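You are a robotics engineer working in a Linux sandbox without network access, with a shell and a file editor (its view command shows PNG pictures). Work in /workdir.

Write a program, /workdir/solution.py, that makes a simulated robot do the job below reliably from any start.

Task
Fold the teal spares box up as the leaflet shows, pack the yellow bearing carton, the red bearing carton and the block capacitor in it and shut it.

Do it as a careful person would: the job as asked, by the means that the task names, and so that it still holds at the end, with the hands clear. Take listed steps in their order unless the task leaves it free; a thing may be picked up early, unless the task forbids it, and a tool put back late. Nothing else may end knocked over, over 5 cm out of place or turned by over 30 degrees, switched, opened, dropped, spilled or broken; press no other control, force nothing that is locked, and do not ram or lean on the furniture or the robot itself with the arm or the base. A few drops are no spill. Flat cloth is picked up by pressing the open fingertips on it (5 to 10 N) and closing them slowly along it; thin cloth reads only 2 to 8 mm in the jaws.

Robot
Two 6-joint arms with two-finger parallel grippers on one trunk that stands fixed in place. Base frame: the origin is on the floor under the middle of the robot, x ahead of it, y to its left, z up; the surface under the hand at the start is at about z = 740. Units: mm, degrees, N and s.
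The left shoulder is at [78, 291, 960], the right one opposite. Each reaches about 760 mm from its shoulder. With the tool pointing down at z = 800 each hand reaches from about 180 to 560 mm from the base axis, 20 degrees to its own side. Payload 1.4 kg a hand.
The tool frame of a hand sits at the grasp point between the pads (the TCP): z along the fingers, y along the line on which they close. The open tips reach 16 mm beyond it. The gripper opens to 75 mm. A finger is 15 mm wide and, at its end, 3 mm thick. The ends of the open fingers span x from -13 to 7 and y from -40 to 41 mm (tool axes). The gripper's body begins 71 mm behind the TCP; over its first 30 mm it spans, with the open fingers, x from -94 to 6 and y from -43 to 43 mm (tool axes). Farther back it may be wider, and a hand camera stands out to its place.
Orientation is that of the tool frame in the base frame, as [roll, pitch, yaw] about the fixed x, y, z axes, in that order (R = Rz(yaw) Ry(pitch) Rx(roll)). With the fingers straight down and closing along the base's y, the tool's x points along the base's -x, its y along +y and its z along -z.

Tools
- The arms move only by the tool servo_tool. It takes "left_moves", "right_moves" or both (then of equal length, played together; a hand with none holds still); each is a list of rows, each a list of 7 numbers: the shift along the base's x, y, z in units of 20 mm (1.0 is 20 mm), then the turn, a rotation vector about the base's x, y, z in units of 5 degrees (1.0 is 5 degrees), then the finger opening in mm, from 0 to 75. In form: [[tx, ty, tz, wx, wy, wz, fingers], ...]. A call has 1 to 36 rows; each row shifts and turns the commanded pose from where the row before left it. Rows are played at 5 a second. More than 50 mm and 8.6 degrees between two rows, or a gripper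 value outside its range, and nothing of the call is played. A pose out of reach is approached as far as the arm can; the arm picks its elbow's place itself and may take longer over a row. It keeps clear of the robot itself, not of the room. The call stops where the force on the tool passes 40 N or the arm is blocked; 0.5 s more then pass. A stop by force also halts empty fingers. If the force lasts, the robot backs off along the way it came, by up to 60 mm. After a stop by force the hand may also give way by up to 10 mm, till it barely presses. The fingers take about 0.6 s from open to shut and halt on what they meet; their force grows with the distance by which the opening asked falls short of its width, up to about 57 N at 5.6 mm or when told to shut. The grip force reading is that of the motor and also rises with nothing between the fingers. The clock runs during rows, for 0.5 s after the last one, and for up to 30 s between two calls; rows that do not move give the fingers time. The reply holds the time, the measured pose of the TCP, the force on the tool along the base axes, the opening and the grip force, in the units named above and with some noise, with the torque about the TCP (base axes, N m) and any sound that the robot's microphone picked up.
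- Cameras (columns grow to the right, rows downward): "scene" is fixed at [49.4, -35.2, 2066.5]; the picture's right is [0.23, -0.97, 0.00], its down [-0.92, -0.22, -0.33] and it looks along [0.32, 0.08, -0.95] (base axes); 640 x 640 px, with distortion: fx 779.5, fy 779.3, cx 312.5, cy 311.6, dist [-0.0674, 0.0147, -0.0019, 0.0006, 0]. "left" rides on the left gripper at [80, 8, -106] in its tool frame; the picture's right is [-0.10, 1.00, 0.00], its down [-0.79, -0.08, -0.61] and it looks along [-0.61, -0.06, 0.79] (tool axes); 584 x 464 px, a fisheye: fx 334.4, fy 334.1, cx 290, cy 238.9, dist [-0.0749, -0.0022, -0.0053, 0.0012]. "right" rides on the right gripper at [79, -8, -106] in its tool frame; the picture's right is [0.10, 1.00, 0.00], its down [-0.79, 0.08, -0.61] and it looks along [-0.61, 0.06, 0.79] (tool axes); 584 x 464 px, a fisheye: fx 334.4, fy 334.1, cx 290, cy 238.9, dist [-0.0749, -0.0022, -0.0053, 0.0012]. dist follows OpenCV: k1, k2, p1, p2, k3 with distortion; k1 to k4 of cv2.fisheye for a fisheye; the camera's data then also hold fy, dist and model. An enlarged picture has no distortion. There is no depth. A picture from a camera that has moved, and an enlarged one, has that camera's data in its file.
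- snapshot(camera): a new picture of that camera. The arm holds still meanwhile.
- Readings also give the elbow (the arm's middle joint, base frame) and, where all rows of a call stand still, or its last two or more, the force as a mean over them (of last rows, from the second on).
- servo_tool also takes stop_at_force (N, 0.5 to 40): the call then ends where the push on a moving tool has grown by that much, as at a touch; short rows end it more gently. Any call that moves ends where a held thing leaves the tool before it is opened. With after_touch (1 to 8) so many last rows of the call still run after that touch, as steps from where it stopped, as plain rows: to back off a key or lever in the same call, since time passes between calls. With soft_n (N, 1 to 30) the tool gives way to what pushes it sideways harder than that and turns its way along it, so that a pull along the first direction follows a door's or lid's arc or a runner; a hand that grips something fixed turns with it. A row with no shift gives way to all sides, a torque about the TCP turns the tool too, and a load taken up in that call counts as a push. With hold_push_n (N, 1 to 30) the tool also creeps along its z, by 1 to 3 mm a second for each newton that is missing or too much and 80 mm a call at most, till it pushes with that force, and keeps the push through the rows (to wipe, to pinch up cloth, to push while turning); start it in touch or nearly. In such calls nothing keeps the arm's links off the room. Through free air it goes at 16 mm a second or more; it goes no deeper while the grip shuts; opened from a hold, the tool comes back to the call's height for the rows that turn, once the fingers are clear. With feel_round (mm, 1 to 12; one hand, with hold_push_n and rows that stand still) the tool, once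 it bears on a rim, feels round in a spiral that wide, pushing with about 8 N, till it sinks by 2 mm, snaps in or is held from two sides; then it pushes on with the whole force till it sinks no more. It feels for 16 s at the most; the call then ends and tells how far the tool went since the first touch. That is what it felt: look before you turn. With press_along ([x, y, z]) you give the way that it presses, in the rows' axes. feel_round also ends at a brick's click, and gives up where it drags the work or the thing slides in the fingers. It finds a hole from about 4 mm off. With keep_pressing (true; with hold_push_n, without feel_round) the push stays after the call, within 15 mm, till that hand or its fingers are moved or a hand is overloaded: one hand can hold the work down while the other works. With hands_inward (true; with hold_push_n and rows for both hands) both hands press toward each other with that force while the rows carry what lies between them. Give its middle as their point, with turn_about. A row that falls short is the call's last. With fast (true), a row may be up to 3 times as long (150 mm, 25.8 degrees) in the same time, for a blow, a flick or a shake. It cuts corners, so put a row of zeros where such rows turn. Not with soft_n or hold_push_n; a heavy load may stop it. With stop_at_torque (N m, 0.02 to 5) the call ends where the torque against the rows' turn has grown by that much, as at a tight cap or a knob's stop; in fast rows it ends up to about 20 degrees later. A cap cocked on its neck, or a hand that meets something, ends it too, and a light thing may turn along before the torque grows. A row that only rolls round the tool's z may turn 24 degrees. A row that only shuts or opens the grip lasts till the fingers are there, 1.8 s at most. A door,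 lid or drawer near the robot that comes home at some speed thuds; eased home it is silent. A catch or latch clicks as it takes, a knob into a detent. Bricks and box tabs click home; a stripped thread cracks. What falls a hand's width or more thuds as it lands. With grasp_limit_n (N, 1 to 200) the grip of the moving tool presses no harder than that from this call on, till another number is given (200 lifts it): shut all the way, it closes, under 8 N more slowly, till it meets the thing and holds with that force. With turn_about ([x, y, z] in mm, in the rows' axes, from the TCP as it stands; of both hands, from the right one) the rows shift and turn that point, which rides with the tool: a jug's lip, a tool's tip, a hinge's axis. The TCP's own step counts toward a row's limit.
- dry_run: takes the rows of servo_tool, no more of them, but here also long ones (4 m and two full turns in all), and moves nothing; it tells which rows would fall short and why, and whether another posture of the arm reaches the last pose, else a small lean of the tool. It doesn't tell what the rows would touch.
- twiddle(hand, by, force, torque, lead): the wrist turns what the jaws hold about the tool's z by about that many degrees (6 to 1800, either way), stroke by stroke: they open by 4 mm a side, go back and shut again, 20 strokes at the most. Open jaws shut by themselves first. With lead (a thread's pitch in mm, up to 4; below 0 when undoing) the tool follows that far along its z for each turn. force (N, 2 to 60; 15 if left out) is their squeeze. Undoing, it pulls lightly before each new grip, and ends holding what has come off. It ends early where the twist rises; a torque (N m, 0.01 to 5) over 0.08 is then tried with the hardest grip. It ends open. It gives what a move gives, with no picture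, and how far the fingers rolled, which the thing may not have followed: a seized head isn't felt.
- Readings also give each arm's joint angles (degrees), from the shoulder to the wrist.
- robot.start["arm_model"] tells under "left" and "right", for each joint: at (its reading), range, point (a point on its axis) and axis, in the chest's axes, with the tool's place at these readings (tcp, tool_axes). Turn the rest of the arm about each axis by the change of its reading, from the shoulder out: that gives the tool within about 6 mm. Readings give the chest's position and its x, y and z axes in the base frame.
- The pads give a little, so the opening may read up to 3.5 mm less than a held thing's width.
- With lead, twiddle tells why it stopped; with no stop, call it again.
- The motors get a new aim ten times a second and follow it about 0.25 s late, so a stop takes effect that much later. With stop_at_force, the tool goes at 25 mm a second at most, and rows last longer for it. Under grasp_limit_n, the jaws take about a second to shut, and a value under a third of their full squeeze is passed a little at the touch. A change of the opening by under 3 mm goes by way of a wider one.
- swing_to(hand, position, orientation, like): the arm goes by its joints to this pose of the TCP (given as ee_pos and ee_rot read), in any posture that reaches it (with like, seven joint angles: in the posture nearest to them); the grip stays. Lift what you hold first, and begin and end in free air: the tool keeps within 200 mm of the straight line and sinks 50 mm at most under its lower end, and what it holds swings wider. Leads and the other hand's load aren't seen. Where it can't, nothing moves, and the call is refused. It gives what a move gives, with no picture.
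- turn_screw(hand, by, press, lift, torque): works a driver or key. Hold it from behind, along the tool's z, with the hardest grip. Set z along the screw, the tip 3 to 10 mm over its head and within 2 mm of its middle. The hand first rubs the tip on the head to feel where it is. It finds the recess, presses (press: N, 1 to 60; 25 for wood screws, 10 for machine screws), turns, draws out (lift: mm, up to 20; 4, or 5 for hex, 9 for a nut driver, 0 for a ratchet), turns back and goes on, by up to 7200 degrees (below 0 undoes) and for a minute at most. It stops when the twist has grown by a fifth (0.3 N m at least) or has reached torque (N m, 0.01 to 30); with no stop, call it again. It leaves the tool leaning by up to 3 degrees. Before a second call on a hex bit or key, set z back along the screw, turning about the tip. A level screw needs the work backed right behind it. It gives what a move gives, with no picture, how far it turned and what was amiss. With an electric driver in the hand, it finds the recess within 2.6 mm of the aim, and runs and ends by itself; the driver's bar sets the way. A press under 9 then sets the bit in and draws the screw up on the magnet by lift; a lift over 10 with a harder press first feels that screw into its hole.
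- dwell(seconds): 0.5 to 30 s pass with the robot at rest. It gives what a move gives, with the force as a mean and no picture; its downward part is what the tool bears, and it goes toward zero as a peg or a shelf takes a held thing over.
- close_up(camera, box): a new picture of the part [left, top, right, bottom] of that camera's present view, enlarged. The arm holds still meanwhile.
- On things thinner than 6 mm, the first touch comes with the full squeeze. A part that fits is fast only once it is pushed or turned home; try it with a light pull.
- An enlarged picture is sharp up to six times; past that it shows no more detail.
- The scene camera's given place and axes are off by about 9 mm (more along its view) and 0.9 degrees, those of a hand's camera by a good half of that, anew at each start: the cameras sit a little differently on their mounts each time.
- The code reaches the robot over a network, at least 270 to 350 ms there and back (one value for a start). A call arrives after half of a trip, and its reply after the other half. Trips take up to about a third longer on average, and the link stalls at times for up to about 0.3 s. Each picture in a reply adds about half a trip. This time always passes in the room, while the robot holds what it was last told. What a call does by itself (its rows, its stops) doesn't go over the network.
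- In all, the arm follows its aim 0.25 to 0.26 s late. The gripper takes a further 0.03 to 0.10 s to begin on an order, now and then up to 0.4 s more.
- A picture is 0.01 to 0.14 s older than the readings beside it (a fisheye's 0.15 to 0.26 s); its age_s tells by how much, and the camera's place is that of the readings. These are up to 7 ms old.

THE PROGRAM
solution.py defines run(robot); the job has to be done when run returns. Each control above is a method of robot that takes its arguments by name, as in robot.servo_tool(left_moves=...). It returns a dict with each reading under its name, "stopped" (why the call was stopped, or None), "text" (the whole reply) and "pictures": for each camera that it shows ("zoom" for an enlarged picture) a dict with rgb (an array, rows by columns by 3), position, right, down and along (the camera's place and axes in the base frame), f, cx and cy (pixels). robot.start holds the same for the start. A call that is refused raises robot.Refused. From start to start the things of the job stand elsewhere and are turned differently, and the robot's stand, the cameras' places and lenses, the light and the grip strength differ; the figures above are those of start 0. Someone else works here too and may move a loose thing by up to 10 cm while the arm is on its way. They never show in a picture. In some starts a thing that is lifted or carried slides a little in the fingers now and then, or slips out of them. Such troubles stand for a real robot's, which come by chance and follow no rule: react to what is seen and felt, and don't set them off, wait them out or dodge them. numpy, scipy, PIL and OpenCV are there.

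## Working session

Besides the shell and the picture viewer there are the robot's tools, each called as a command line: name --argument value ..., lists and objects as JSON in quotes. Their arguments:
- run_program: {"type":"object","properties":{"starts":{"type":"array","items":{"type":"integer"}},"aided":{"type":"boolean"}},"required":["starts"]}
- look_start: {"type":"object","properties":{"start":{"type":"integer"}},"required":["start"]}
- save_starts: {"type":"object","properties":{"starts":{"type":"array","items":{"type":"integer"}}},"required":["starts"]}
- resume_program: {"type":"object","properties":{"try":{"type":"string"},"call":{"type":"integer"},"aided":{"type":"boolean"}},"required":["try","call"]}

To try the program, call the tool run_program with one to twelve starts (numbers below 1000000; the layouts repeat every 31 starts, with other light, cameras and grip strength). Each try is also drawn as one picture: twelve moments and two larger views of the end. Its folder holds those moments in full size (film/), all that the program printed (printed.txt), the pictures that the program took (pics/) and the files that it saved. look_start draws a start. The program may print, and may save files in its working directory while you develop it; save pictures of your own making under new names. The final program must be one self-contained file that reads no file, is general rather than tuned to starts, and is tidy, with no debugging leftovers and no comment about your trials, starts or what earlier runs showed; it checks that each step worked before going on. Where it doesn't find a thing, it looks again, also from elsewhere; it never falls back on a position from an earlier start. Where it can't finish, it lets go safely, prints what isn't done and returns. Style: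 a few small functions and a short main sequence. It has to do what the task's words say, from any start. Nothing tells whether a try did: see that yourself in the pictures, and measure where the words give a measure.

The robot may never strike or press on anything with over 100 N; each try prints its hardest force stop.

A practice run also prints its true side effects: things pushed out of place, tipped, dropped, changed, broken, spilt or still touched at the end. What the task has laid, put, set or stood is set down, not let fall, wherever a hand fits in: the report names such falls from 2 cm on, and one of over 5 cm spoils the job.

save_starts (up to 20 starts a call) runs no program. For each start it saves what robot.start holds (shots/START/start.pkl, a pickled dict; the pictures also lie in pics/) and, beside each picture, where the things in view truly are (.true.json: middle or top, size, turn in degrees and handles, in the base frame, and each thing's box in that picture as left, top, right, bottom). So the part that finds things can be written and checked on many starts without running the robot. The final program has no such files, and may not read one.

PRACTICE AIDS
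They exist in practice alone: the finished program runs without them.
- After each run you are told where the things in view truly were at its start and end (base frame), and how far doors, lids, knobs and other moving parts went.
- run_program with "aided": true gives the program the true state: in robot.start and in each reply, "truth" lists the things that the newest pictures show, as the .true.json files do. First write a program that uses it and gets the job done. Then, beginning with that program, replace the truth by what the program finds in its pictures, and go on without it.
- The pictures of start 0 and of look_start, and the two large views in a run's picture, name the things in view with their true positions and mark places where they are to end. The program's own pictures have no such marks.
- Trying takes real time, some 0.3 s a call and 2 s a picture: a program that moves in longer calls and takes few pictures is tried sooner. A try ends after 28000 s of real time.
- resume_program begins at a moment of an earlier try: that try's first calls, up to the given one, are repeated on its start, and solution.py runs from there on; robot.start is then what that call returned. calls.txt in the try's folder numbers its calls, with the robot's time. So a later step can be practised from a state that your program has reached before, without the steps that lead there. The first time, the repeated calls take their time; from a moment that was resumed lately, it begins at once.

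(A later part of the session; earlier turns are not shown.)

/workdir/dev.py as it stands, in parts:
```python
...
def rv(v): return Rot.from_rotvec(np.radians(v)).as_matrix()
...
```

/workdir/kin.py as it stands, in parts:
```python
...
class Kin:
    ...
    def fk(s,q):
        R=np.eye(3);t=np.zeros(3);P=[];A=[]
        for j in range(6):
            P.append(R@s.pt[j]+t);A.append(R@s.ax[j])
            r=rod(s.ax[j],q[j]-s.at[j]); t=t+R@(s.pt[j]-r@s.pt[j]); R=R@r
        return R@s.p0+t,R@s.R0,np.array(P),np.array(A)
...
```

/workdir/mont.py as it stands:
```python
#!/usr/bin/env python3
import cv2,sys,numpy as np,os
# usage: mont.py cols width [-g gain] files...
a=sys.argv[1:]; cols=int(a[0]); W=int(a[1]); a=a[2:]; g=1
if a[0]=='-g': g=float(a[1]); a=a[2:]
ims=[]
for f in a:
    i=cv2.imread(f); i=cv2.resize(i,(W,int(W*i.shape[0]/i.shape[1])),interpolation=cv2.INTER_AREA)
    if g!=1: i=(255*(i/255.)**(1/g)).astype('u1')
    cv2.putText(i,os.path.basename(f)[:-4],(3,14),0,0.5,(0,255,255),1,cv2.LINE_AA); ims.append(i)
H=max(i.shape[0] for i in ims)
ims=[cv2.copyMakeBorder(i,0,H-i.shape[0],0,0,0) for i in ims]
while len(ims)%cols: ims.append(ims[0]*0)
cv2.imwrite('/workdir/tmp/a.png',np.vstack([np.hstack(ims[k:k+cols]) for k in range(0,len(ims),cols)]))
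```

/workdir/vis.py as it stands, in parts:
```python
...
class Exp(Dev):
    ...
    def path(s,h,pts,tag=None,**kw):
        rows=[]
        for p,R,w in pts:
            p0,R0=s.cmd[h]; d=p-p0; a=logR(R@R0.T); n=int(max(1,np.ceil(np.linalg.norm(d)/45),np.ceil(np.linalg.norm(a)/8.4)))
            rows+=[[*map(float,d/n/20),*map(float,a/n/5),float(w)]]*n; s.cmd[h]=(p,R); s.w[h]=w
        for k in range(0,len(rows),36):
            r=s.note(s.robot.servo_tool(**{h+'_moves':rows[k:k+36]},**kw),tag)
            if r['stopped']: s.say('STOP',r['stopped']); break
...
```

View /workdir/tmp/a.png

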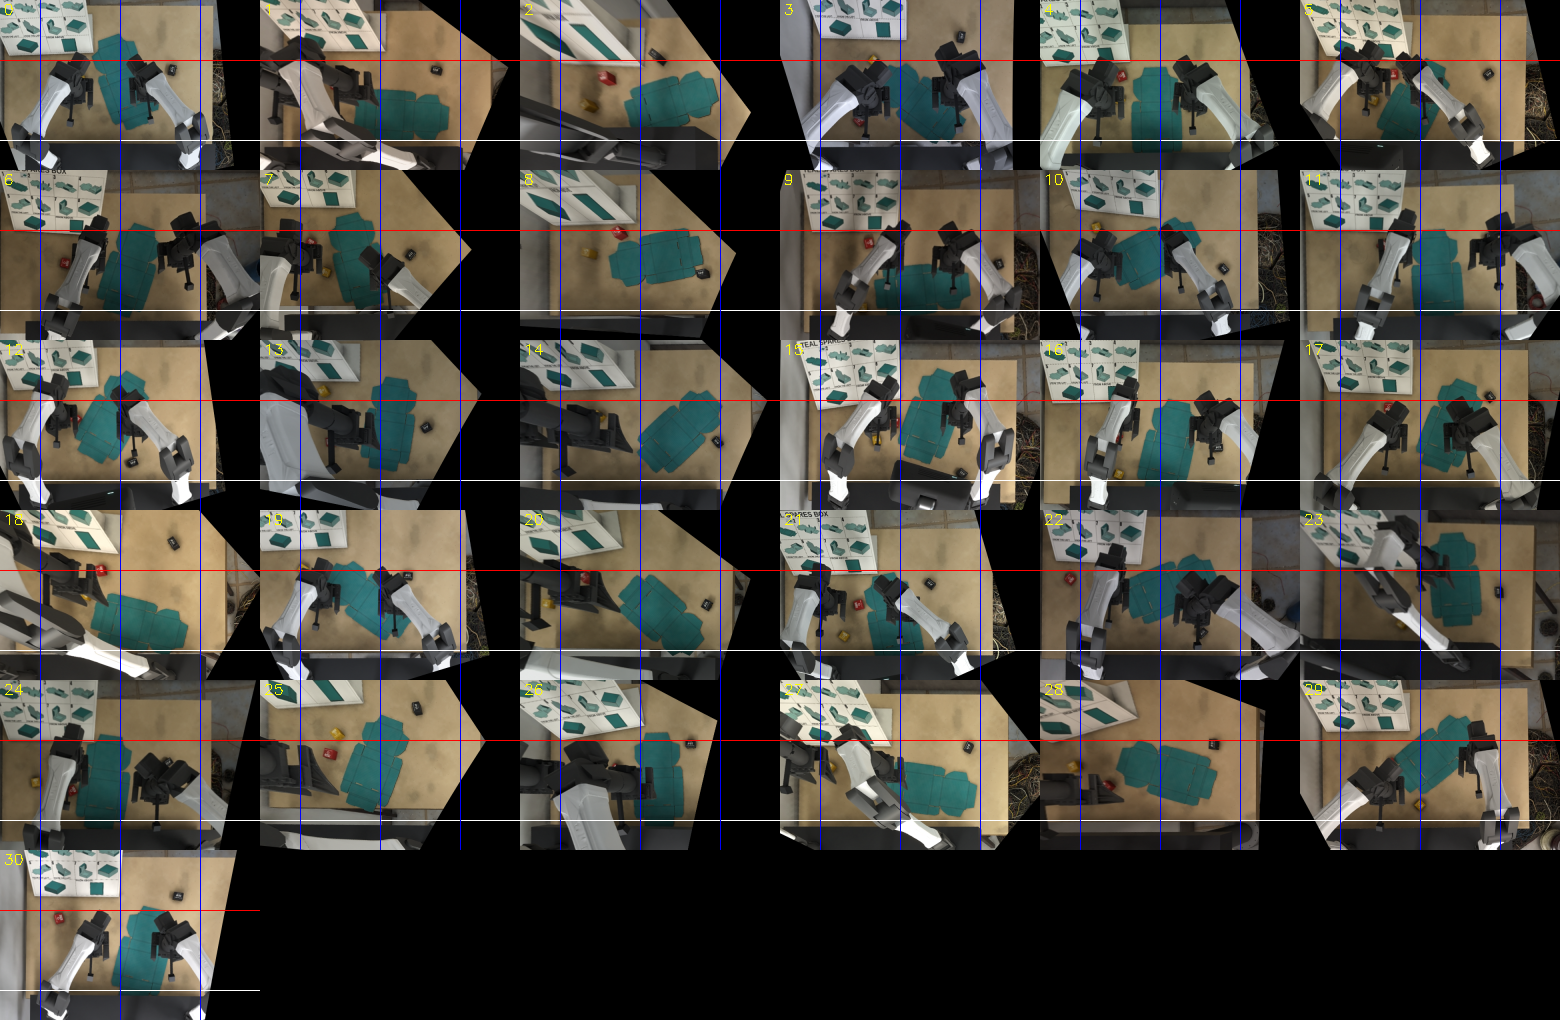

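```bash
cd /workdir
cat > tmp/plan.py <<'E'
import pickle,sys,numpy as np
sys.path.insert(0,'/workdir')
from vis import *
st=pickle.load(open('/workdir/shots/0/start.pkl','rb'))
KIN={h:Kin(st,h) for h in('left','right')}
BASE={'left':np.array([60,300,0.]),'right':np.array([60,-300,0.])}
def geom():
    K=KIN['left']; q=np.array([0,0,90,90,90,0.]); p,R,P,A=K.fk(q); return p,R,P,A
def aik(h,p,R):
    """vectorised analytic ik; p (...,3), R (...,3,3)"""
    W=p+R@np.array([-43.8,0,-166.5])-BASE[h]; az=np.arctan2(W[...,1],W[...,0]); r=np.hypot(W[...,0],W[...,1])
    e=np.stack([np.cos(az),np.sin(az),0*az],-1); n=np.stack([-np.sin(az),np.cos(az),0*az],-1)
    z=R[...,2]; ze=(z*e).sum(-1); zn=(z*n).sum(-1); ph=np.arctan2(-ze,-z[...,2])
    j5=np.degrees(np.arcsin(zn))
    a=r-20+74*np.sin(ph); b=W[...,2]-960+74*np.cos(ph); L1,L2=264,252.2
    c=(a*a+b*b-L1*L1-L2*L2)/(2*L1*L2); el=np.arccos(np.clip(c,-1,1))
    t1=np.arctan2(b,a)+np.arctan2(L2*np.sin(el),L1+L2*np.cos(el)); t2=t1-el
    x0=-(e*np.cos(ph)[...,None]+np.array([0,0,-1.])*np.sin(ph)[...,None]); x=R[...,0]
    j6=np.degrees(np.arctan2((np.cross(x0,x)*-z).sum(-1),(x0*x).sum(-1)))
    j2=90-np.degrees(t1); j3=np.degrees(el)+J3; j4=np.degrees(ph+t2)+J4
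    E=BASE[h]+e*(20+L1*np.cos(t1))[...,None]+np.array([0,0,1.])*(960+L1*np.sin(t1))[...,None]
    W4=BASE[h]+e*(20+a)[...,None]+np.array([0,0,1.])*(960+b)[...,None]
    return np.stack([-np.degrees(az),j2,np.where(c>1,-100*(c-1)+J3,j3),j4,90+j5,j6],-1),E,W4
J3=13.8;J4=76.2
def hand(cam,pitch=0,lean=0,toward=0):
    """camera side heading, top leans toward camera by pitch, then toward heading `toward` by lean"""
    x=np.array([np.cos(np.radians(cam)),np.sin(np.radians(cam)),0]); z=np.array([0,0,-1.]); R=np.stack([x,np.cross(z,x),z],1)
    ax=lambda a:np.array([-np.sin(np.radians(a)),np.cos(np.radians(a)),0])
    return rv(ax(toward)*lean)@rv(ax(cam)*pitch)@R
if __name__=='__main__':
    rng=np.random.default_rng(0)
    for h in KIN:
        for _ in range(3):
            q=np.array([20,40,80,40,90,0])+rng.uniform(-30,30,6); p,R,P,A=KIN[h].fk(q); print(q,aik(h,p,R)[0])
E
python3 tmp/plan.py
```

```text
[ 28.2  26.2  52.5  11.  108.8  24.8] [ 28.2  26.1  52.7  10.9 108.8  24.8]
[ 26.4  53.8  82.6  66.1 109.  -29.8] [ 26.4  53.7  82.7  66.1 109.  -29.8]
[ 41.4  12.   93.8  20.5 111.8   2.5] [ 41.5  12.   93.9  20.5 111.8   2.5]
[  8.   35.4  51.7  17.5 100.2   8.8] [-8.  35.3 51.9 17.3 79.8 -8.8]
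[ 26.9  33.  109.8  68.9 101.1   9. ] [-26.9  33.  109.9  68.9  78.9  -9. ]
[ 31.3  33.3  58.1  53.3  91.5 -11.4] [-31.3  33.3  58.2  53.2  88.5  11.4]
```

```bash
cd /workdir; cat > tmp/plan2.py <<'E'
from plan import *
def margin(q):
    return np.minimum.reduce([q[...,2]-32,150-q[...,2],86-abs(q[...,3]),116-abs(q[...,5]),80-abs(q[...,4]-90)])
def hd(a): return np.array([np.cos(np.radians(a)),np.sin(np.radians(a)),0])
Z=np.array([0,0,1.])
def crease(H,out,Lp,cam,pitch,L=20):
    """key poses (tcp,R) in box frame"""
    H=np.array([*H,0.]); d=hd(out); P=[]
    def at(pt,R,side,w): return pt-R@[0,0,16]-side*w/2*R[:,1]*np.sign(R[:,1]@d),R
    for lean in(2,-18): P.append(at(H-22*d+2.7*Z,hand(out+90*cam,pitch,lean,out),-1,70))
    P.append(at(H-22*d+35*Z,hand(out+90*cam,pitch,2,out),-1,70))
    for th in(0,45,90,160):
        P.append(at(H+(Lp+5 if th==0 else Lp*.9)*(d*np.cos(np.radians(th))+Z*np.sin(np.radians(th))),hand(out+90*cam,pitch,L,out),1,28))
    return P
def ear(su,sv,cam,pitch):
    H=np.array([68.2*su,76.5*sv,0]); P=[]
    for e in(0,75,150):
        a=(0 if su>0 else 180)-su*sv*e; R=hand(a+(0 if cam>0 else 180),pitch)
        P.append((H+38*hd(a)+24*Z-R@[0,0,16],R))
    return P
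def evalop(P,h,C,yaw):
    B=rv([0,0,yaw]); p=np.array([B@a for a,b in P]); R=np.array([B@b for a,b in P])
    q=aik(h,C[...,None,:]+p,np.broadcast_to(R,C.shape[:-1]+R.shape))[0]
    return margin(q).min(-1)
OPS={'sideL':lambda c,p:crease((0,76.5),90,48,c,p),'sideR':lambda c,p:crease((0,-76.5),-90,48,c,p),
'wingL':lambda c,p:crease((200,72),90,40,c,p),'wingR':lambda c,p:crease((200,-72),-90,40,c,p),
'flap':lambda c,p:crease((252.7,0),0,40,c,p),'front':lambda c,p:crease((-126.5,0),180,47,c,p),
'eFL':lambda c,p:ear(-1,1,c,p),'eFR':lambda c,p:ear(-1,-1,c,p),'eBL':lambda c,p:ear(1,1,c,p),'eBR':lambda c,p:ear(1,-1,c,p)}
if __name__=='__main__':
    xs=np.arange(460,279,-30); ys=np.arange(210,-121,-30)
    C=np.stack(np.meshgrid(xs,ys,[740.],indexing='ij'),-1)[:,:,0]
    pm=float(sys.argv[1])
    for yaw in map(float,sys.argv[2:]):
        print('yaw',yaw,'x',xs[0],'..',xs[-1],'y',ys[0],'..',ys[-1]); M={}
        for n,f in OPS.items():
            m={h:np.max([evalop(f(c,p),h,C,yaw) for c in(1,-1) for p in((-pm,0,pm) if n[0]!='e' else(0,))],0)>0 for h in KIN}
            M[n]=np.where(m['left']&m['right'],'B',np.where(m['left'],'L',np.where(m['right'],'r','.')))
        W=np.einsum('ij,kj->ki',rv([0,0,yaw])[:2,:2],OUT)+C[...,None,:2]
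        M['room']=np.where((W[...,0]<165).any(-1),'p',np.where(((W[...,0]>560)&(W[...,1]>-50)).any(-1),'f',np.where((W[...,1]<-400).any(-1),'e',' ')))
        print('    '+'|'.join(n.ljust(len(ys)) for n in M))
        for i,x in enumerate(xs): print(x,'|'.join(''.join(M[n][i]) for n in M))
E
cd tmp; python3 plan2.py 10 -110 -90 -70 -50 -30 0
```

```text
yaw -110.0 x 460 .. 280 y 210 .. -120
    sideL       |sideR       |wingL       |wingR       |flap        |front       |eFL         |eFR         |eBL         |eBR         |room        
460 ............|LLLLLLBBBBBr|.....rrrrrrr|BBBBBrrrrrrr|Brrrrrrrrrrr|LLLLLLLLLL..|LLLL........|LLLLLLLLLL.r|LLL...rrrrrr|LLLLLLL.....|ffffffffffff
430 ............|LLLLLBBBBBrr|..rrrrrrrrrr|BBBBBBrrrrr.|BBrrrrrrrrrr|LLLLLLLLLLL.|LLLLLLL.....|LLLLLLLLLLBr|LLLLBrrrrrrr|LLLLLLLL....|ffffffffffff
400 ............|...LBBBBBBBr|rrrrrrrrrrrr|BBBBBBrrrr..|BBrrrrrrrrrr|LLLLLLLLLLLL|LLLLLLLL....|LLLLLLLLLLBB|LLLLLBrrrrrr|LLLLLLLLL...|           e
370 ..........rr|...BBBBBBBBB|Brrrrrrrrrrr|BBBBBBBrrr..|BBrrrrrrrrrr|LLLLLLLLLLLL|LLLLLLLLLL..|LLLLLLLLLLLB|LLLLLLBrrrrr|LLLLLLLLL...|           e
340 LLL....rrrrr|..rrBBBBBBBB|BBBrrrrrrrrr|BBBBBBBrr...|BBBrrrrrrrrr|LLLLLLLLLLLB|LLLLLLLLLLL.|LLLLLLLLLLLL|LLLLLLrrrrrr|LLLLLLLLLL..|pppppppppppp
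310 LLLLLBrrrrrr|..rrBBBBBBBB|BBrrrrrrrrrr|BBBBBBBBr...|BBB....rrrrr|LLLLLLLLLLLB|LLLLLLLLLLLL|LLLLLLLLLLL.|LLLLL..rrrrr|LLLLLLLLLLL.|pppppppppppp
280 LLLLBBBBrrrr|..rrBBBBBBBB|BBBrrrrrrrr.|BBBBBBBBr...|BLL......rrr|LLLLLLLLLLBB|LLLLLLLLLLLL|.L..LLLLLL..|LLLL....rrrr|.LLLLLLLLLL.|pppppppppppp
yaw -90.0 x 460 .. 280 y 210 .. -120
    sideL       |sideR       |wingL       |wingR       |flap        |front       |eFL         |eFR         |eBL         |eBR         |room        
460 ............|LLLLLLBBBrrr|............|BBrrrrrrrrrr|rrrrrrrrrrrr|LLLLLLLLLLL.|LLLLLLL.....|LLLLLLLL.rrr|LL......rrrr|LLLLLL.rrrrr|ffffffffffff
430 ............|LLLLLBBBBBrr|............|BBBBrrrrrr..|rrrrrrrrrrrr|LLLLLLLLLLLL|LLLLLLLLL...|LLLLLLL.rrrr|LLL...rrrrrr|LLLLLLL.rrrr|           e
400 ............|LLLLBBBBBBBr|............|BBBBrrrrr...|rrrrrrrrrrrr|LLLLLLLLLLLL|LLLLLLLLLL..|LLLLLLLrrrrr|LL...rrrrrrr|LLLLLLLLrrrr|           e
370 LLLLL.....rr|.LLBBBBBBBBB|..rrrrrrrrrr|BBBBBrrr....|rrrrrrrrrrrr|LLLLLLLLLLLL|LLLLLLLLLLL.|LLLLLL.rrrrr|LL..rrrrrrrr|LLLLLLLL.rrr|           e
340 LLLLL.....rr|.LBBBBBBBBBB|...rrrrrrrrr|BBBBBBr.....|rrrrrrrrrrrr|LLLLLLLLLLLB|LLLLLLLLLLLL|LLLLLLrrrrrr|L..rrrrrrrrr|LLLLLLLLLrrr|           e
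310 LLLLLL...rrr|.LBBBBBBBBBB|.rrrrrrrrrrr|BBBBBBr.....|Brrrrrrrrrrr|LLLLLLLLLLBB|LLLLLLLLLLLL|.......rrrrr|L.rrrrrrrrrr|LLLLLLLL....|           e
280 LLLLLLLBrrrr|.rBBBBBBBBBB|BBrrrrrrrrrr|BBBBBBB.....|BBrrrrrrrrrr|LLLLLLLLLBBB|LLLLLLLLLLLL|........rrrr|.rrrrrrrrrrr|LLLLLLL.....|pppppppppppp
yaw -70.0 x 460 .. 280 y 210 .. -120
    sideL       |sideR       |wingL       |wingR       |flap        |front       |eFL         |eFR         |eBL         |eBR         |room        
460 ............|LLLLBBBBBrrr|............|..rrrrrrrrrr|....rrrr....|LLLLLLLLLLLB|LLLLLLLLL...|LL......rrrr|...........r|LLLL.rrrrrrr|ffffffff   e
430 .L..........|LLLLLBBBBBrr|............|Brrrrrrrrrrr|..rrrrrrrrrr|LLLLLLLLLLLB|LLLLLLLLLLBr|LL.....rrrrr|........rrrr|LLLLBrrrrrrr|ffffffff   e
400 LL..........|LLLLBBBBBBBr|............|BBBrrrrrrrrr|rrrrrrrrrrrr|LLLLLLLLLLBB|LLLLLLLLLBrr|LL....rrrrrr|.......rrrrr|LLLBBrrrrrrr|fffff      e
370 LLLLL.......|LLLBBBBBBBBB|............|BBBBrrrrrrrr|rrrrrrrrrrrr|LLLLLLLLLBBB|LLLLLLLLBrrr|......rrrrrr|.....rrrrrrr|LLBBrrrrrrrr|           e
340 LLLLLLLL....|LLBBBBBBBBBL|..........rr|BBBBBrr..rrr|rrrrrrrrrrrr|LLLLLLLLLBBB|LLLLLLLLLrrr|.....rrrrrrr|....rrrrrrrr|LLLrrrrrrrrr|           e
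310 LLLLLLLLLBrr|LLBBBBBBBBBL|........rrrr|BBBBBr.....r|rrrrrrrrrrrr|LLLLLLLLLBBB|LLLLLLLL..rr|....rrrrrrrr|...rrrrrrrrr|LL..rrrrrrrr|pppppppppppp
280 LLLLLLLBBBBr|LBBBBBBBBBBL|LL...rrrrrrr|BBBBBL......|rrrrrrrrrrrr|LLLLLLLLBBBB|LLLLLLL....r|....rrrrrrrr|..rrrrrrrrrr|LL...rrrrrr.|pppppppppppp
yaw -50.0 x 460 .. 280 y 210 .. -120
    sideL       |sideR       |wingL       |wingR       |flap        |front       |eFL         |eFR         |eBL         |eBR         |room        
460 ............|LLLLLLBBBrrr|............|......rr...r|............|LLLLLLLLBBBB|LLLLL.....rr|.......rrrrr|............|.......rrrrr|ffffffffff  
430 LLLL........|LLLLBBBBBrrr|............|.....rrrrrrr|............|LLLLLLLLBBBB|LLLLL....rrr|......rrrrrr|..........rr|.....rrrrrrr|ffffffffff  
400 LLLLLLLL....|LLLBBBBBBBrr|............|L..rrrrrrrrr|............|LLLLLLLBBBBB|LLLL....rrrr|.....rrrrrrr|........rrrr|....rrrrrrrr|fffffffff   
370 LLLLLLLLLL..|LLBBBBBBBB..|............|LLrrrrrrrrrr|............|LLLLLLLBBBBB|LLLL...rrrrr|....rrrrrrrr|.......rrrrr|...rrrrrrrrr|fffffff     
340 LLLLLLLLLLLL|LBBBBBBBBL..|............|LBBBrrrrrrrr|....rrrrrrr.|LL.....rrBBB|LLLL...rrrrr|....rrrrrrrr|......rrrrrr|..rrrrrrrrrr|ffffff      
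310 LLLLLLLLLLLB|BBBBBBBBLLL.|..........rr|BBBBrrrrrrrr|.rrrrrrrrrrr|L......rrBBB|LLLL..rrrrrr|....rrrrrrrr|.....rrrrrrr|.rrrrrrrrrrr|pppppppppppp
280 LLLLLLLLLLBB|LBBBBBBBLLL.|LLL......rrr|BBBBBrrrrrrr|rrrrrrrrrrrr|......rrrBBB|LLL..rrrrrrr|...rrrrrrrrr|....rrrrrrrr|rrrrrrrrrrrr|pppppppppppp
yaw -30.0 x 460 .. 280 y 210 .. -120
    sideL       |sideR       |wingL       |wingR       |flap        |front       |eFL         |eFR         |eBL         |eBR         |room        
460 LLLLLLLLL...|LLLLLBrrrrrr|............|............|............|LLLLLBBBBBBB|.........rrr|.....rrrrrrr|............|.........rrr|ffffffffffff
430 LLLLLLLLLL..|LLLLBBBrrrrr|............|............|............|L....BBBBBBB|........rrrr|.....rrrrrrr|............|.......rrrrr|fffffffffff 
400 LLLLLLLLLLL.|LLLBBBBrrrrr|............|..........rr|............|....rrBBBBBB|.......rrrrr|....rrrrrrrr|............|.....rrrrrrr|ffffffffff  
370 LLLLLLLLLLLB|LLLBBBBBrrrr|............|L......rrrrr|............|....rrBBBBBB|......rrrrrr|...rrrrrrrrB|........rr..|....rrrrrrrr|ffffffffff  
340 LLLLLLLLLLBB|LLBBBBBBrrrr|............|LL.r.rrrrrrr|............|....rrBBBBBB|......rrrrrr|...rrrrrrBBB|.......rrr..|...rrrrrrrrr|pppppppppppp
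310 LLLLLLLLLLBB|LLBBBBBBBrrr|LLL.........|LLBrrrrrrrrr|............|....rrBBBBBB|.....rrrrrrr|...rrrBBBBBB|......rrrrr.|..rrrrrrrrrr|pppppppppppp
280 LLLLLLLLLBBB|LBBBBBBLL...|LLLLLL......|LBBrrrrrrrrr|............|....rrBBBBBB|.....rrrrrrr|..rrBBBBBBBL|.....rrrrrrr|..rrrrrrrrrr|pppppppppppp
yaw 0.0 x 460 .. 280 y 210 .. -120
    sideL       |sideR       |wingL       |wingR       |flap        |front       |eFL         |eFR         |eBL         |eBR         |room        
460 LLLLLLLLL...|LL....rrrrrr|............|............|............|LLLLBBBBBBBr|.......rrrrr|..LLLLLL....|............|............|ffffffffffff
430 LLLLLLLLLL..|LLL..rrrrrrr|............|............|............|LLLBBBBBBBBB|......rrrrrr|..LLLLLLL...|............|............|ffffffffffff
400 LLLLLLLLLLLr|LLLLrrrrrrrr|............|............|............|.LLBBBBBBBBB|.....rrrrrrr|.LLLLLLLLL..|............|............|ffffffffffff
370 LLLLLLLLLLBB|LLLBBrrrrrrr|LL..........|............|............|.LBBBBBBBBBB|.....rrrrrrB|LLBBLLLLLL..|......LLL...|......rrr...|ffffffffffff
340 LLLLLLLLLBBB|LLBBBBrrrrrr|LLLLL.......|..........rr|............|.rBBBBBBBBBB|....rrrrrBBB|LLBBBBLLLLL.|.....LLLLL..|.....rrrrr..|pppppppppppp
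310 LLLLLLLLLBBB|BLBBBBrrrrrr|LLLLLLL.....|........rrrr|............|.rBBBBBBBBBB|....rrrBBBBB|LBBBBBBBLLL.|....LLLLLLL.|....rrrrrrr.|pppppppppppp
280 LLLLLLLBBBBB|BBBBBBBBrrrr|LLLLLLLL....|LL.....rrrrr|............|.rBBBBBBBBBB|...rrrBBBBBB|LBBBBBBBBLLL|....LLLLLLLL|...rrrrrrrr.|pppppppppppp
```

```bash
cd /workdir; python3 - <<'E'
import json,glob,pickle,numpy as np
zs=set()
for s in range(31):
    st=pickle.load(open(f'shots/{s}/start.pkl','rb'))
    T={}
    for f in glob.glob(f'shots/{s}/pics/*.true.json'):
        for t in json.load(open(f))['things']:
            if 'foot_top_z' in t: T[(t['name'][:7],t['size'][0])]=t; zs.add(t['foot_top_z'][0])
    print(s,' '.join(f"{k[0][:2]}{k[1]:.0f}:({t['centre'][0]:.0f},{t['centre'][1]:.0f})r{np.hypot(t['centre'][0]-60,abs(t['centre'][1])-300):.0f}" for k,t in sorted(T.items()) if k[0][0]!='t'),np.round(st['left_ee_pos']),np.round(st['right_ee_pos']),st['chest position'])
print(zs)
E
ls runs/017_start13/pics runs/016_start13/pics runs/015_start13/pics| grep png | tr '\n' ' '
```

```text
0 be40:(488,198)r440 be43:(477,281)r417 bl47:(535,-254)r477 [295. 158. 996.] [ 318. -106.  952.] [-0.0, -0.1, 960.0]
1 be40:(315,234)r263 be43:(486,214)r435 bl47:(556,-289)r496 [311. 119. 953.] [ 299. -147. 1022.] [-0.1, 0.3, 960.0]
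2 be40:(370,264)r312 be43:(503,168)r462 bl47:(595,-90)r575 [ 284.  176. 1002.] [261. -77. 986.] [-0.1, 0.2, 959.8]
3 be40:(588,133)r554 be43:(298,204)r257 bl47:(705,-292)r645 [261.  85. 999.] [ 284. -177. 1017.] [0.2, 0.1, 959.9]
4 be40:(424,192)r380 be43:(545,183)r499 bl47:(391,-162)r359 [ 284.  178. 1024.] [ 314. -113.  952.] [-0.1, -0.1, 959.9]
5 be40:(379,251)r323 be43:(510,153)r473 bl47:(515,-318)r455 [304. 139. 993.] [ 267.  -64. 1002.] [-0.0, -0.0, 960.0]
6 be40:(486,194)r439 be43:(450,261)r392 bl47:(470,-304)r410 [360. 162. 952.] [ 364. -160.  952.] [-0.1, 0.1, 960.0]
7 be40:(366,276)r307 be43:(508,351)r451 bl47:(449,-144)r419 [334. 273. 978.] [272. -23. 974.] [0.0, 0.0, 960.0]
8 be40:(505,255)r447 be43:(604,102)r579 bl47:(397,-317)r337 [306. 122. 976.] [ 302. -143. 1004.] [0.1, -0.1, 960.0]
9 be40:(220,192)r193 be43:(538,162)r498 bl47:(430,-473)r408 [325.  84. 953.] [ 300. -145.  990.] [0.0, 0.0, 959.9]
10 be40:(610,295)r550 be43:(472,277)r413 bl47:(399,-334)r341 [ 290.  167. 1004.] [ 316. -114.  952.] [0.0, -0.0, 960.0]
11 be40:(217,287)r158 be43:(518,201)r469 bl47:(539,-318)r479 [362. 162. 953.] [ 350. -181.  952.] [0.1, 0.1, 960.1]
12 be40:(507,311)r447 be43:(501,194)r454 bl47:(284,-86)r310 [349. 190. 951.] [325. -78. 951.] [0.0, 0.1, 959.9]
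13 be40:(650,260)r591 be43:(395,227)r343 bl47:(459,-247)r403 [ 253.  100. 1021.] [ 306. -133. 1002.] [0.2, 0.0, 960.0]
14 be40:(527,192)r479 be43:(427,266)r369 bl47:(395,-395)r348 [323.  80. 953.] [ 295. -156.  990.] [-0.1, -0.1, 960.3]
15 be40:(400,142)r375 be43:(489,52)r496 bl47:(240,-287)r180 [315. 110. 993.] [ 349. -186.  952.] [-0.1, 0.1, 959.9]
16 be40:(244,212)r204 be43:(434,222)r382 bl47:(376,-274)r317 [347. 192. 952.] [ 306. -133.  975.] [0.2, 0.0, 959.8]
17 be40:(489,119)r466 be43:(559,155)r520 bl47:(615,-359)r558 [314. 113. 952.] [ 302. -142. 1011.] [-0.1, 0.0, 960.0]
18 be40:(475,174)r434 be43:(595,101)r571 bl47:(723,-255)r665 [266. 459. 985.] [ 307. -134. 1015.] [-0.2, -0.1, 960.2]
19 be40:(607,349)r549 be43:(432,289)r372 bl47:(571,-164)r529 [348. 189. 952.] [324. -85. 953.] [0.1, 0.1, 960.1]
20 be40:(419,452)r390 be43:(552,269)r493 bl47:(418,-336)r360 [294. 158. 982.] [323. -87. 953.] [-0.0, -0.1, 959.9]
21 be40:(273,284)r214 be43:(428,211)r379 bl47:(531,-145)r496 [301. 258. 972.] [272. -22. 986.] [0.1, 0.1, 960.0]
22 be40:(335,324)r276 be43:(542,443)r503 bl47:(280,-210)r238 [328. 223. 953.] [266. -63. 980.] [-0.2, -0.0, 960.0]
23 be40:(292,84)r317 be43:(400,79)r406 bl47:(462,-390)r412 [297. 401. 967.] [ 364. -270.  952.] [-0.1, 0.0, 960.0]
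24 be40:(390,416)r350 be43:(352,239)r298 bl47:(492,-229)r438 [323. 230. 998.] [ 269.  -50. 1002.] [0.0, -0.2, 960.0]
25 be40:(606,188)r557 be43:(510,224)r456 bl47:(733,-196)r681 [343. 194. 952.] [ 257.  -80. 1000.] [-0.0, 0.1, 960.0]
26 be40:(445,252)r388 be43:(433,146)r404 bl47:(558,-224)r504 [ 309.  133. 1012.] [ 303. -139.  996.] [-0.0, -0.1, 960.2]
27 be40:(483,325)r424 be43:(498,165)r458 bl47:(584,-357)r527 [ 307.  130. 1000.] [ 306. -125.  953.] [-0.1, -0.3, 959.9]
28 be40:(466,344)r408 be43:(370,194)r328 bl47:(573,-312)r513 [307. 122. 953.] [ 313. -114.  952.] [0.0, 0.1, 959.9]
29 be40:(275,-6)r364 be43:(483,138)r453 bl47:(421,-384)r371 [262.  75. 984.] [ 373. -249.  952.] [-0.0, 0.1, 960.0]
30 be40:(411,148)r382 be43:(548,320)r488 bl47:(657,-267)r598 [303. 144. 991.] [ 302. -145.  980.] [0.2, -0.2, 959.9]
{740.0}
000_left.png 000_right.png 000_scene.png 002_zoom.png 003_left.png 006_zoom.png 007_right.png 014_right.png 039_zoom.png 000_left.png 000_right.png 000_scene.png 002_zoom.png 003_left.png 006_zoom.png 007_right.png 014_right.png 043_zoom.png 047_zoom.png ls: cannot access 'runs/015_start13/pics': No such file or directory
```

```bash
cd /workdir; ls runs/014_start*/pics runs/013_start*/pics | grep -E "png|:" | tr '\n' ' '; ./mont.py 2 700 runs/016_start13/pics/043_zoom.png runs/018_start44/pics/012_right.png
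```

```text
runs/013_start13/pics: 000_left.png 000_right.png 000_scene.png 002_zoom.png 003_right.png 007_right.png 021_right.png runs/013_start44/pics: 000_left.png 000_right.png 000_scene.png 002_zoom.png 003_right.png 007_right.png 020_right.png runs/013_start75/pics: 000_left.png 000_right.png 000_scene.png 002_zoom.png 003_right.png 007_right.png 017_right.png runs/014_start106/pics: 000_left.png 000_right.png 000_scene.png 002_zoom.png 003_right.png 007_right.png 036_right.png 051_right.png runs/014_start13/pics: 000_left.png 000_right.png 000_scene.png 002_zoom.png 003_right.png 007_right.png 025_right.png 041_right.png runs/014_start44/pics: 000_left.png 000_right.png 000_scene.png 002_zoom.png 003_right.png 007_right.png 033_right.png 051_right.png runs/014_start75/pics: 000_left.png 000_right.png 000_scene.png 002_zoom.png 003_right.png 007_right.png 036_right.png 052_right.png [ WARN:0@0.027] global loadsave.cpp:275 findDecoder imread_('runs/016_start13/pics/043_zoom.png'): can't open/read file: check file path/integrity
Traceback (most recent call last):
  File "/workdir/./mont.py", line 8, in <module>
    i=cv2.imread(f); i=cv2.resize(i,(W,int(W*i.shape[0]/i.shape[1])),interpolation=cv2.INTER_AREA)
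                                             ^^^^^^^
AttributeError: 'NoneType' object has no attribute 'shape'
```

View /workdir/tmp/a.png

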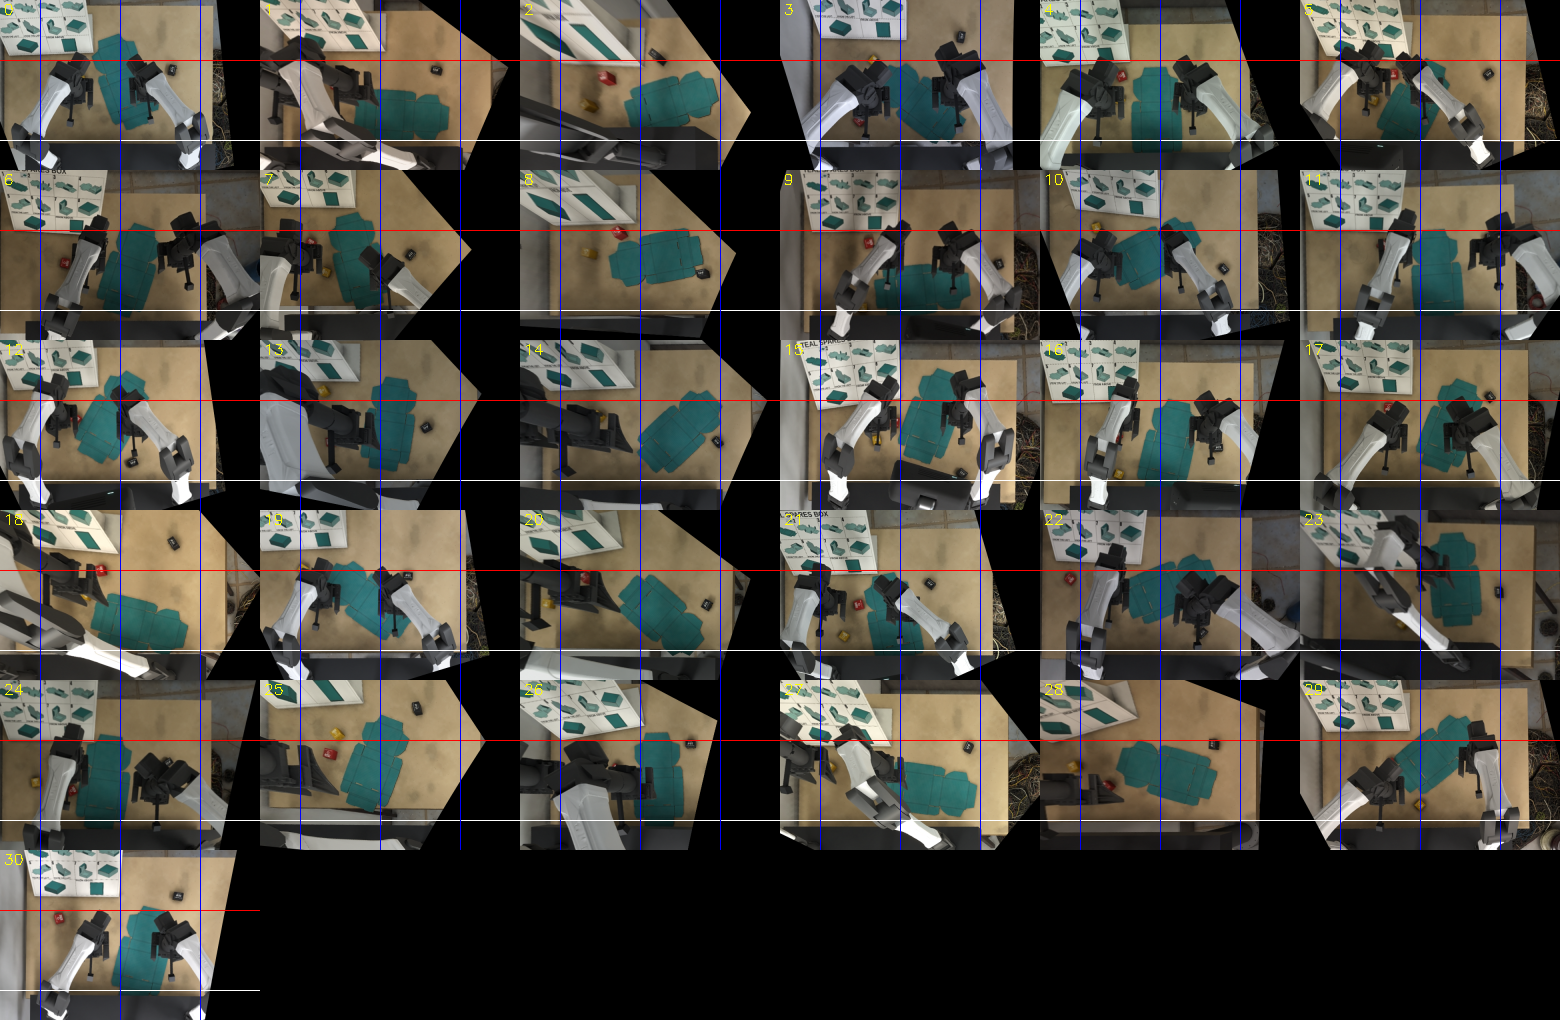

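```bash
cd /workdir; ./mont.py 2 584 runs/014_start13/pics/025_right.png runs/018_start44/pics/012_right.png runs/014_start44/pics/051_right.png runs/018_start44/pics/003_left.png
```

```text
[ WARN:0@0.055] global loadsave.cpp:275 findDecoder imread_('runs/018_start44/pics/012_right.png'): can't open/read file: check file path/integrity
Traceback (most recent call last):
  File "/workdir/./mont.py", line 8, in <module>
    i=cv2.imread(f); i=cv2.resize(i,(W,int(W*i.shape[0]/i.shape[1])),interpolation=cv2.INTER_AREA)
                                             ^^^^^^^
AttributeError: 'NoneType' object has no attribute 'shape'
```

View /workdir/tmp/a.png

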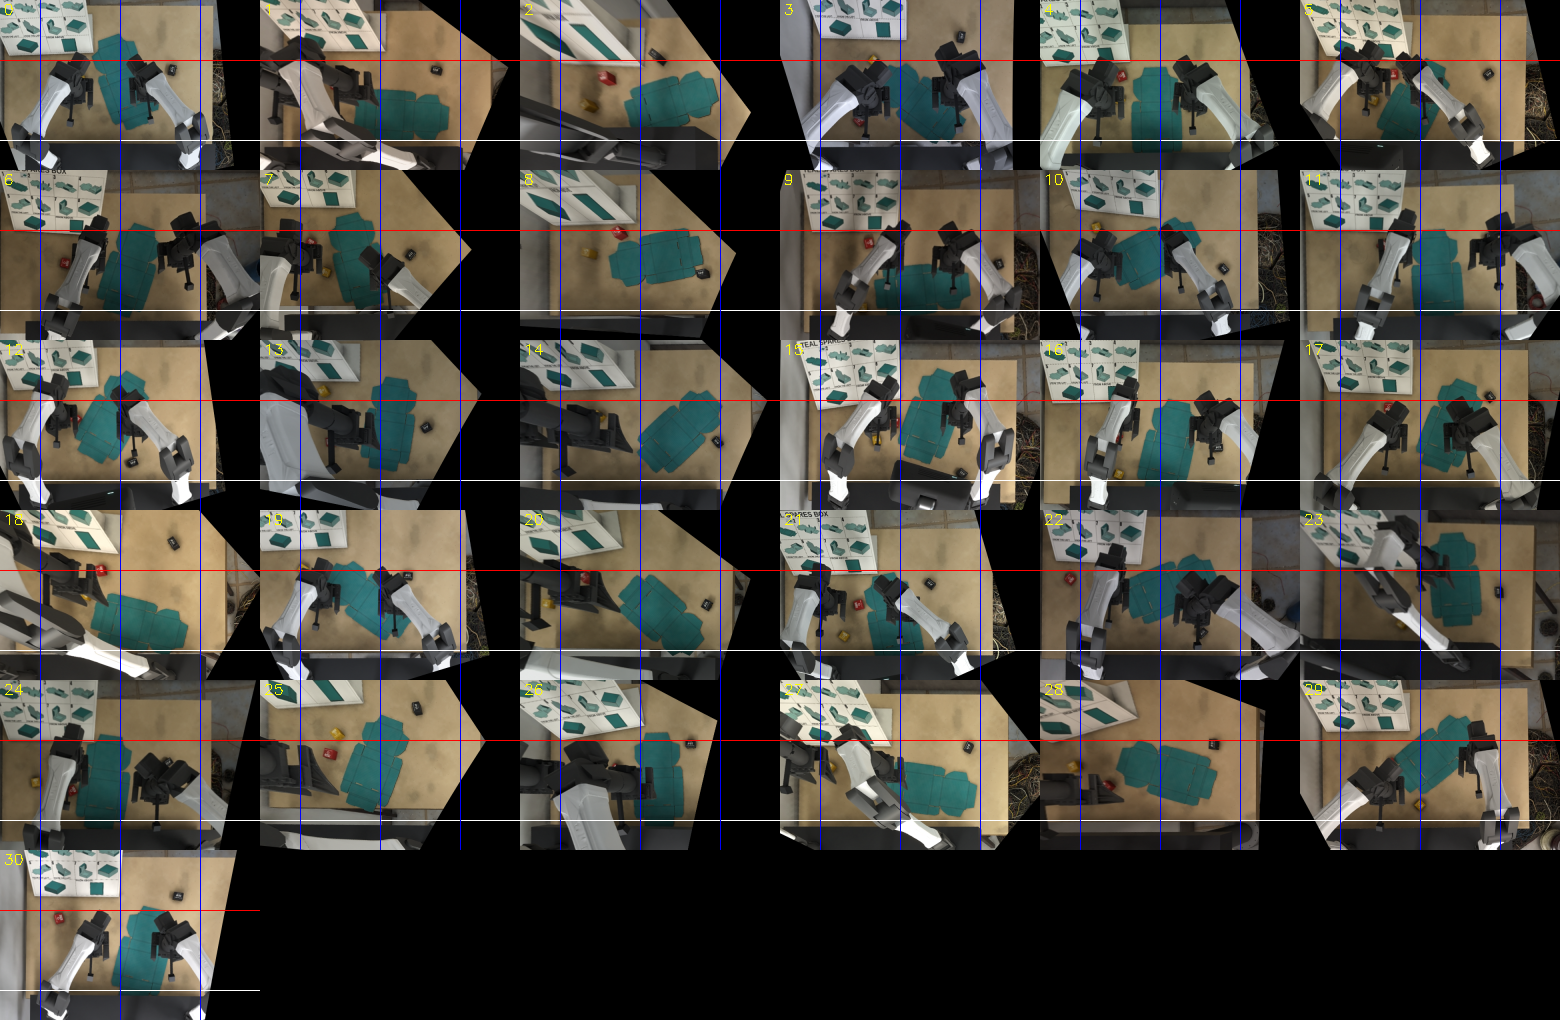

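```bash
cd /workdir; sed -i 's/^ims=\[\]/ims=[]; os.system("rm -f \/workdir\/tmp\/a.png"); a=[f for f in a if os.path.exists(f) or print("missing",f)]/' mont.py; ls runs/018_start44/pics | tr '\n' ' '; ./mont.py 2 584 runs/014_start13/pics/025_right.png runs/017_start13/pics/014_right.png runs/014_start44/pics/051_right.png runs/018_start44/pics/003_left.png
```

```text
000_left.json 000_left.png 000_right.json 000_right.png 000_scene.json 000_scene.png 002_zoom.json 002_zoom.png 003_left.json 003_left.png 006_zoom.json 006_zoom.png 007_right.json 007_right.png 014_right.json 014_right.png 035_zoom.json 035_zoom.png 039_zoom.json 039_zoom.png 
```

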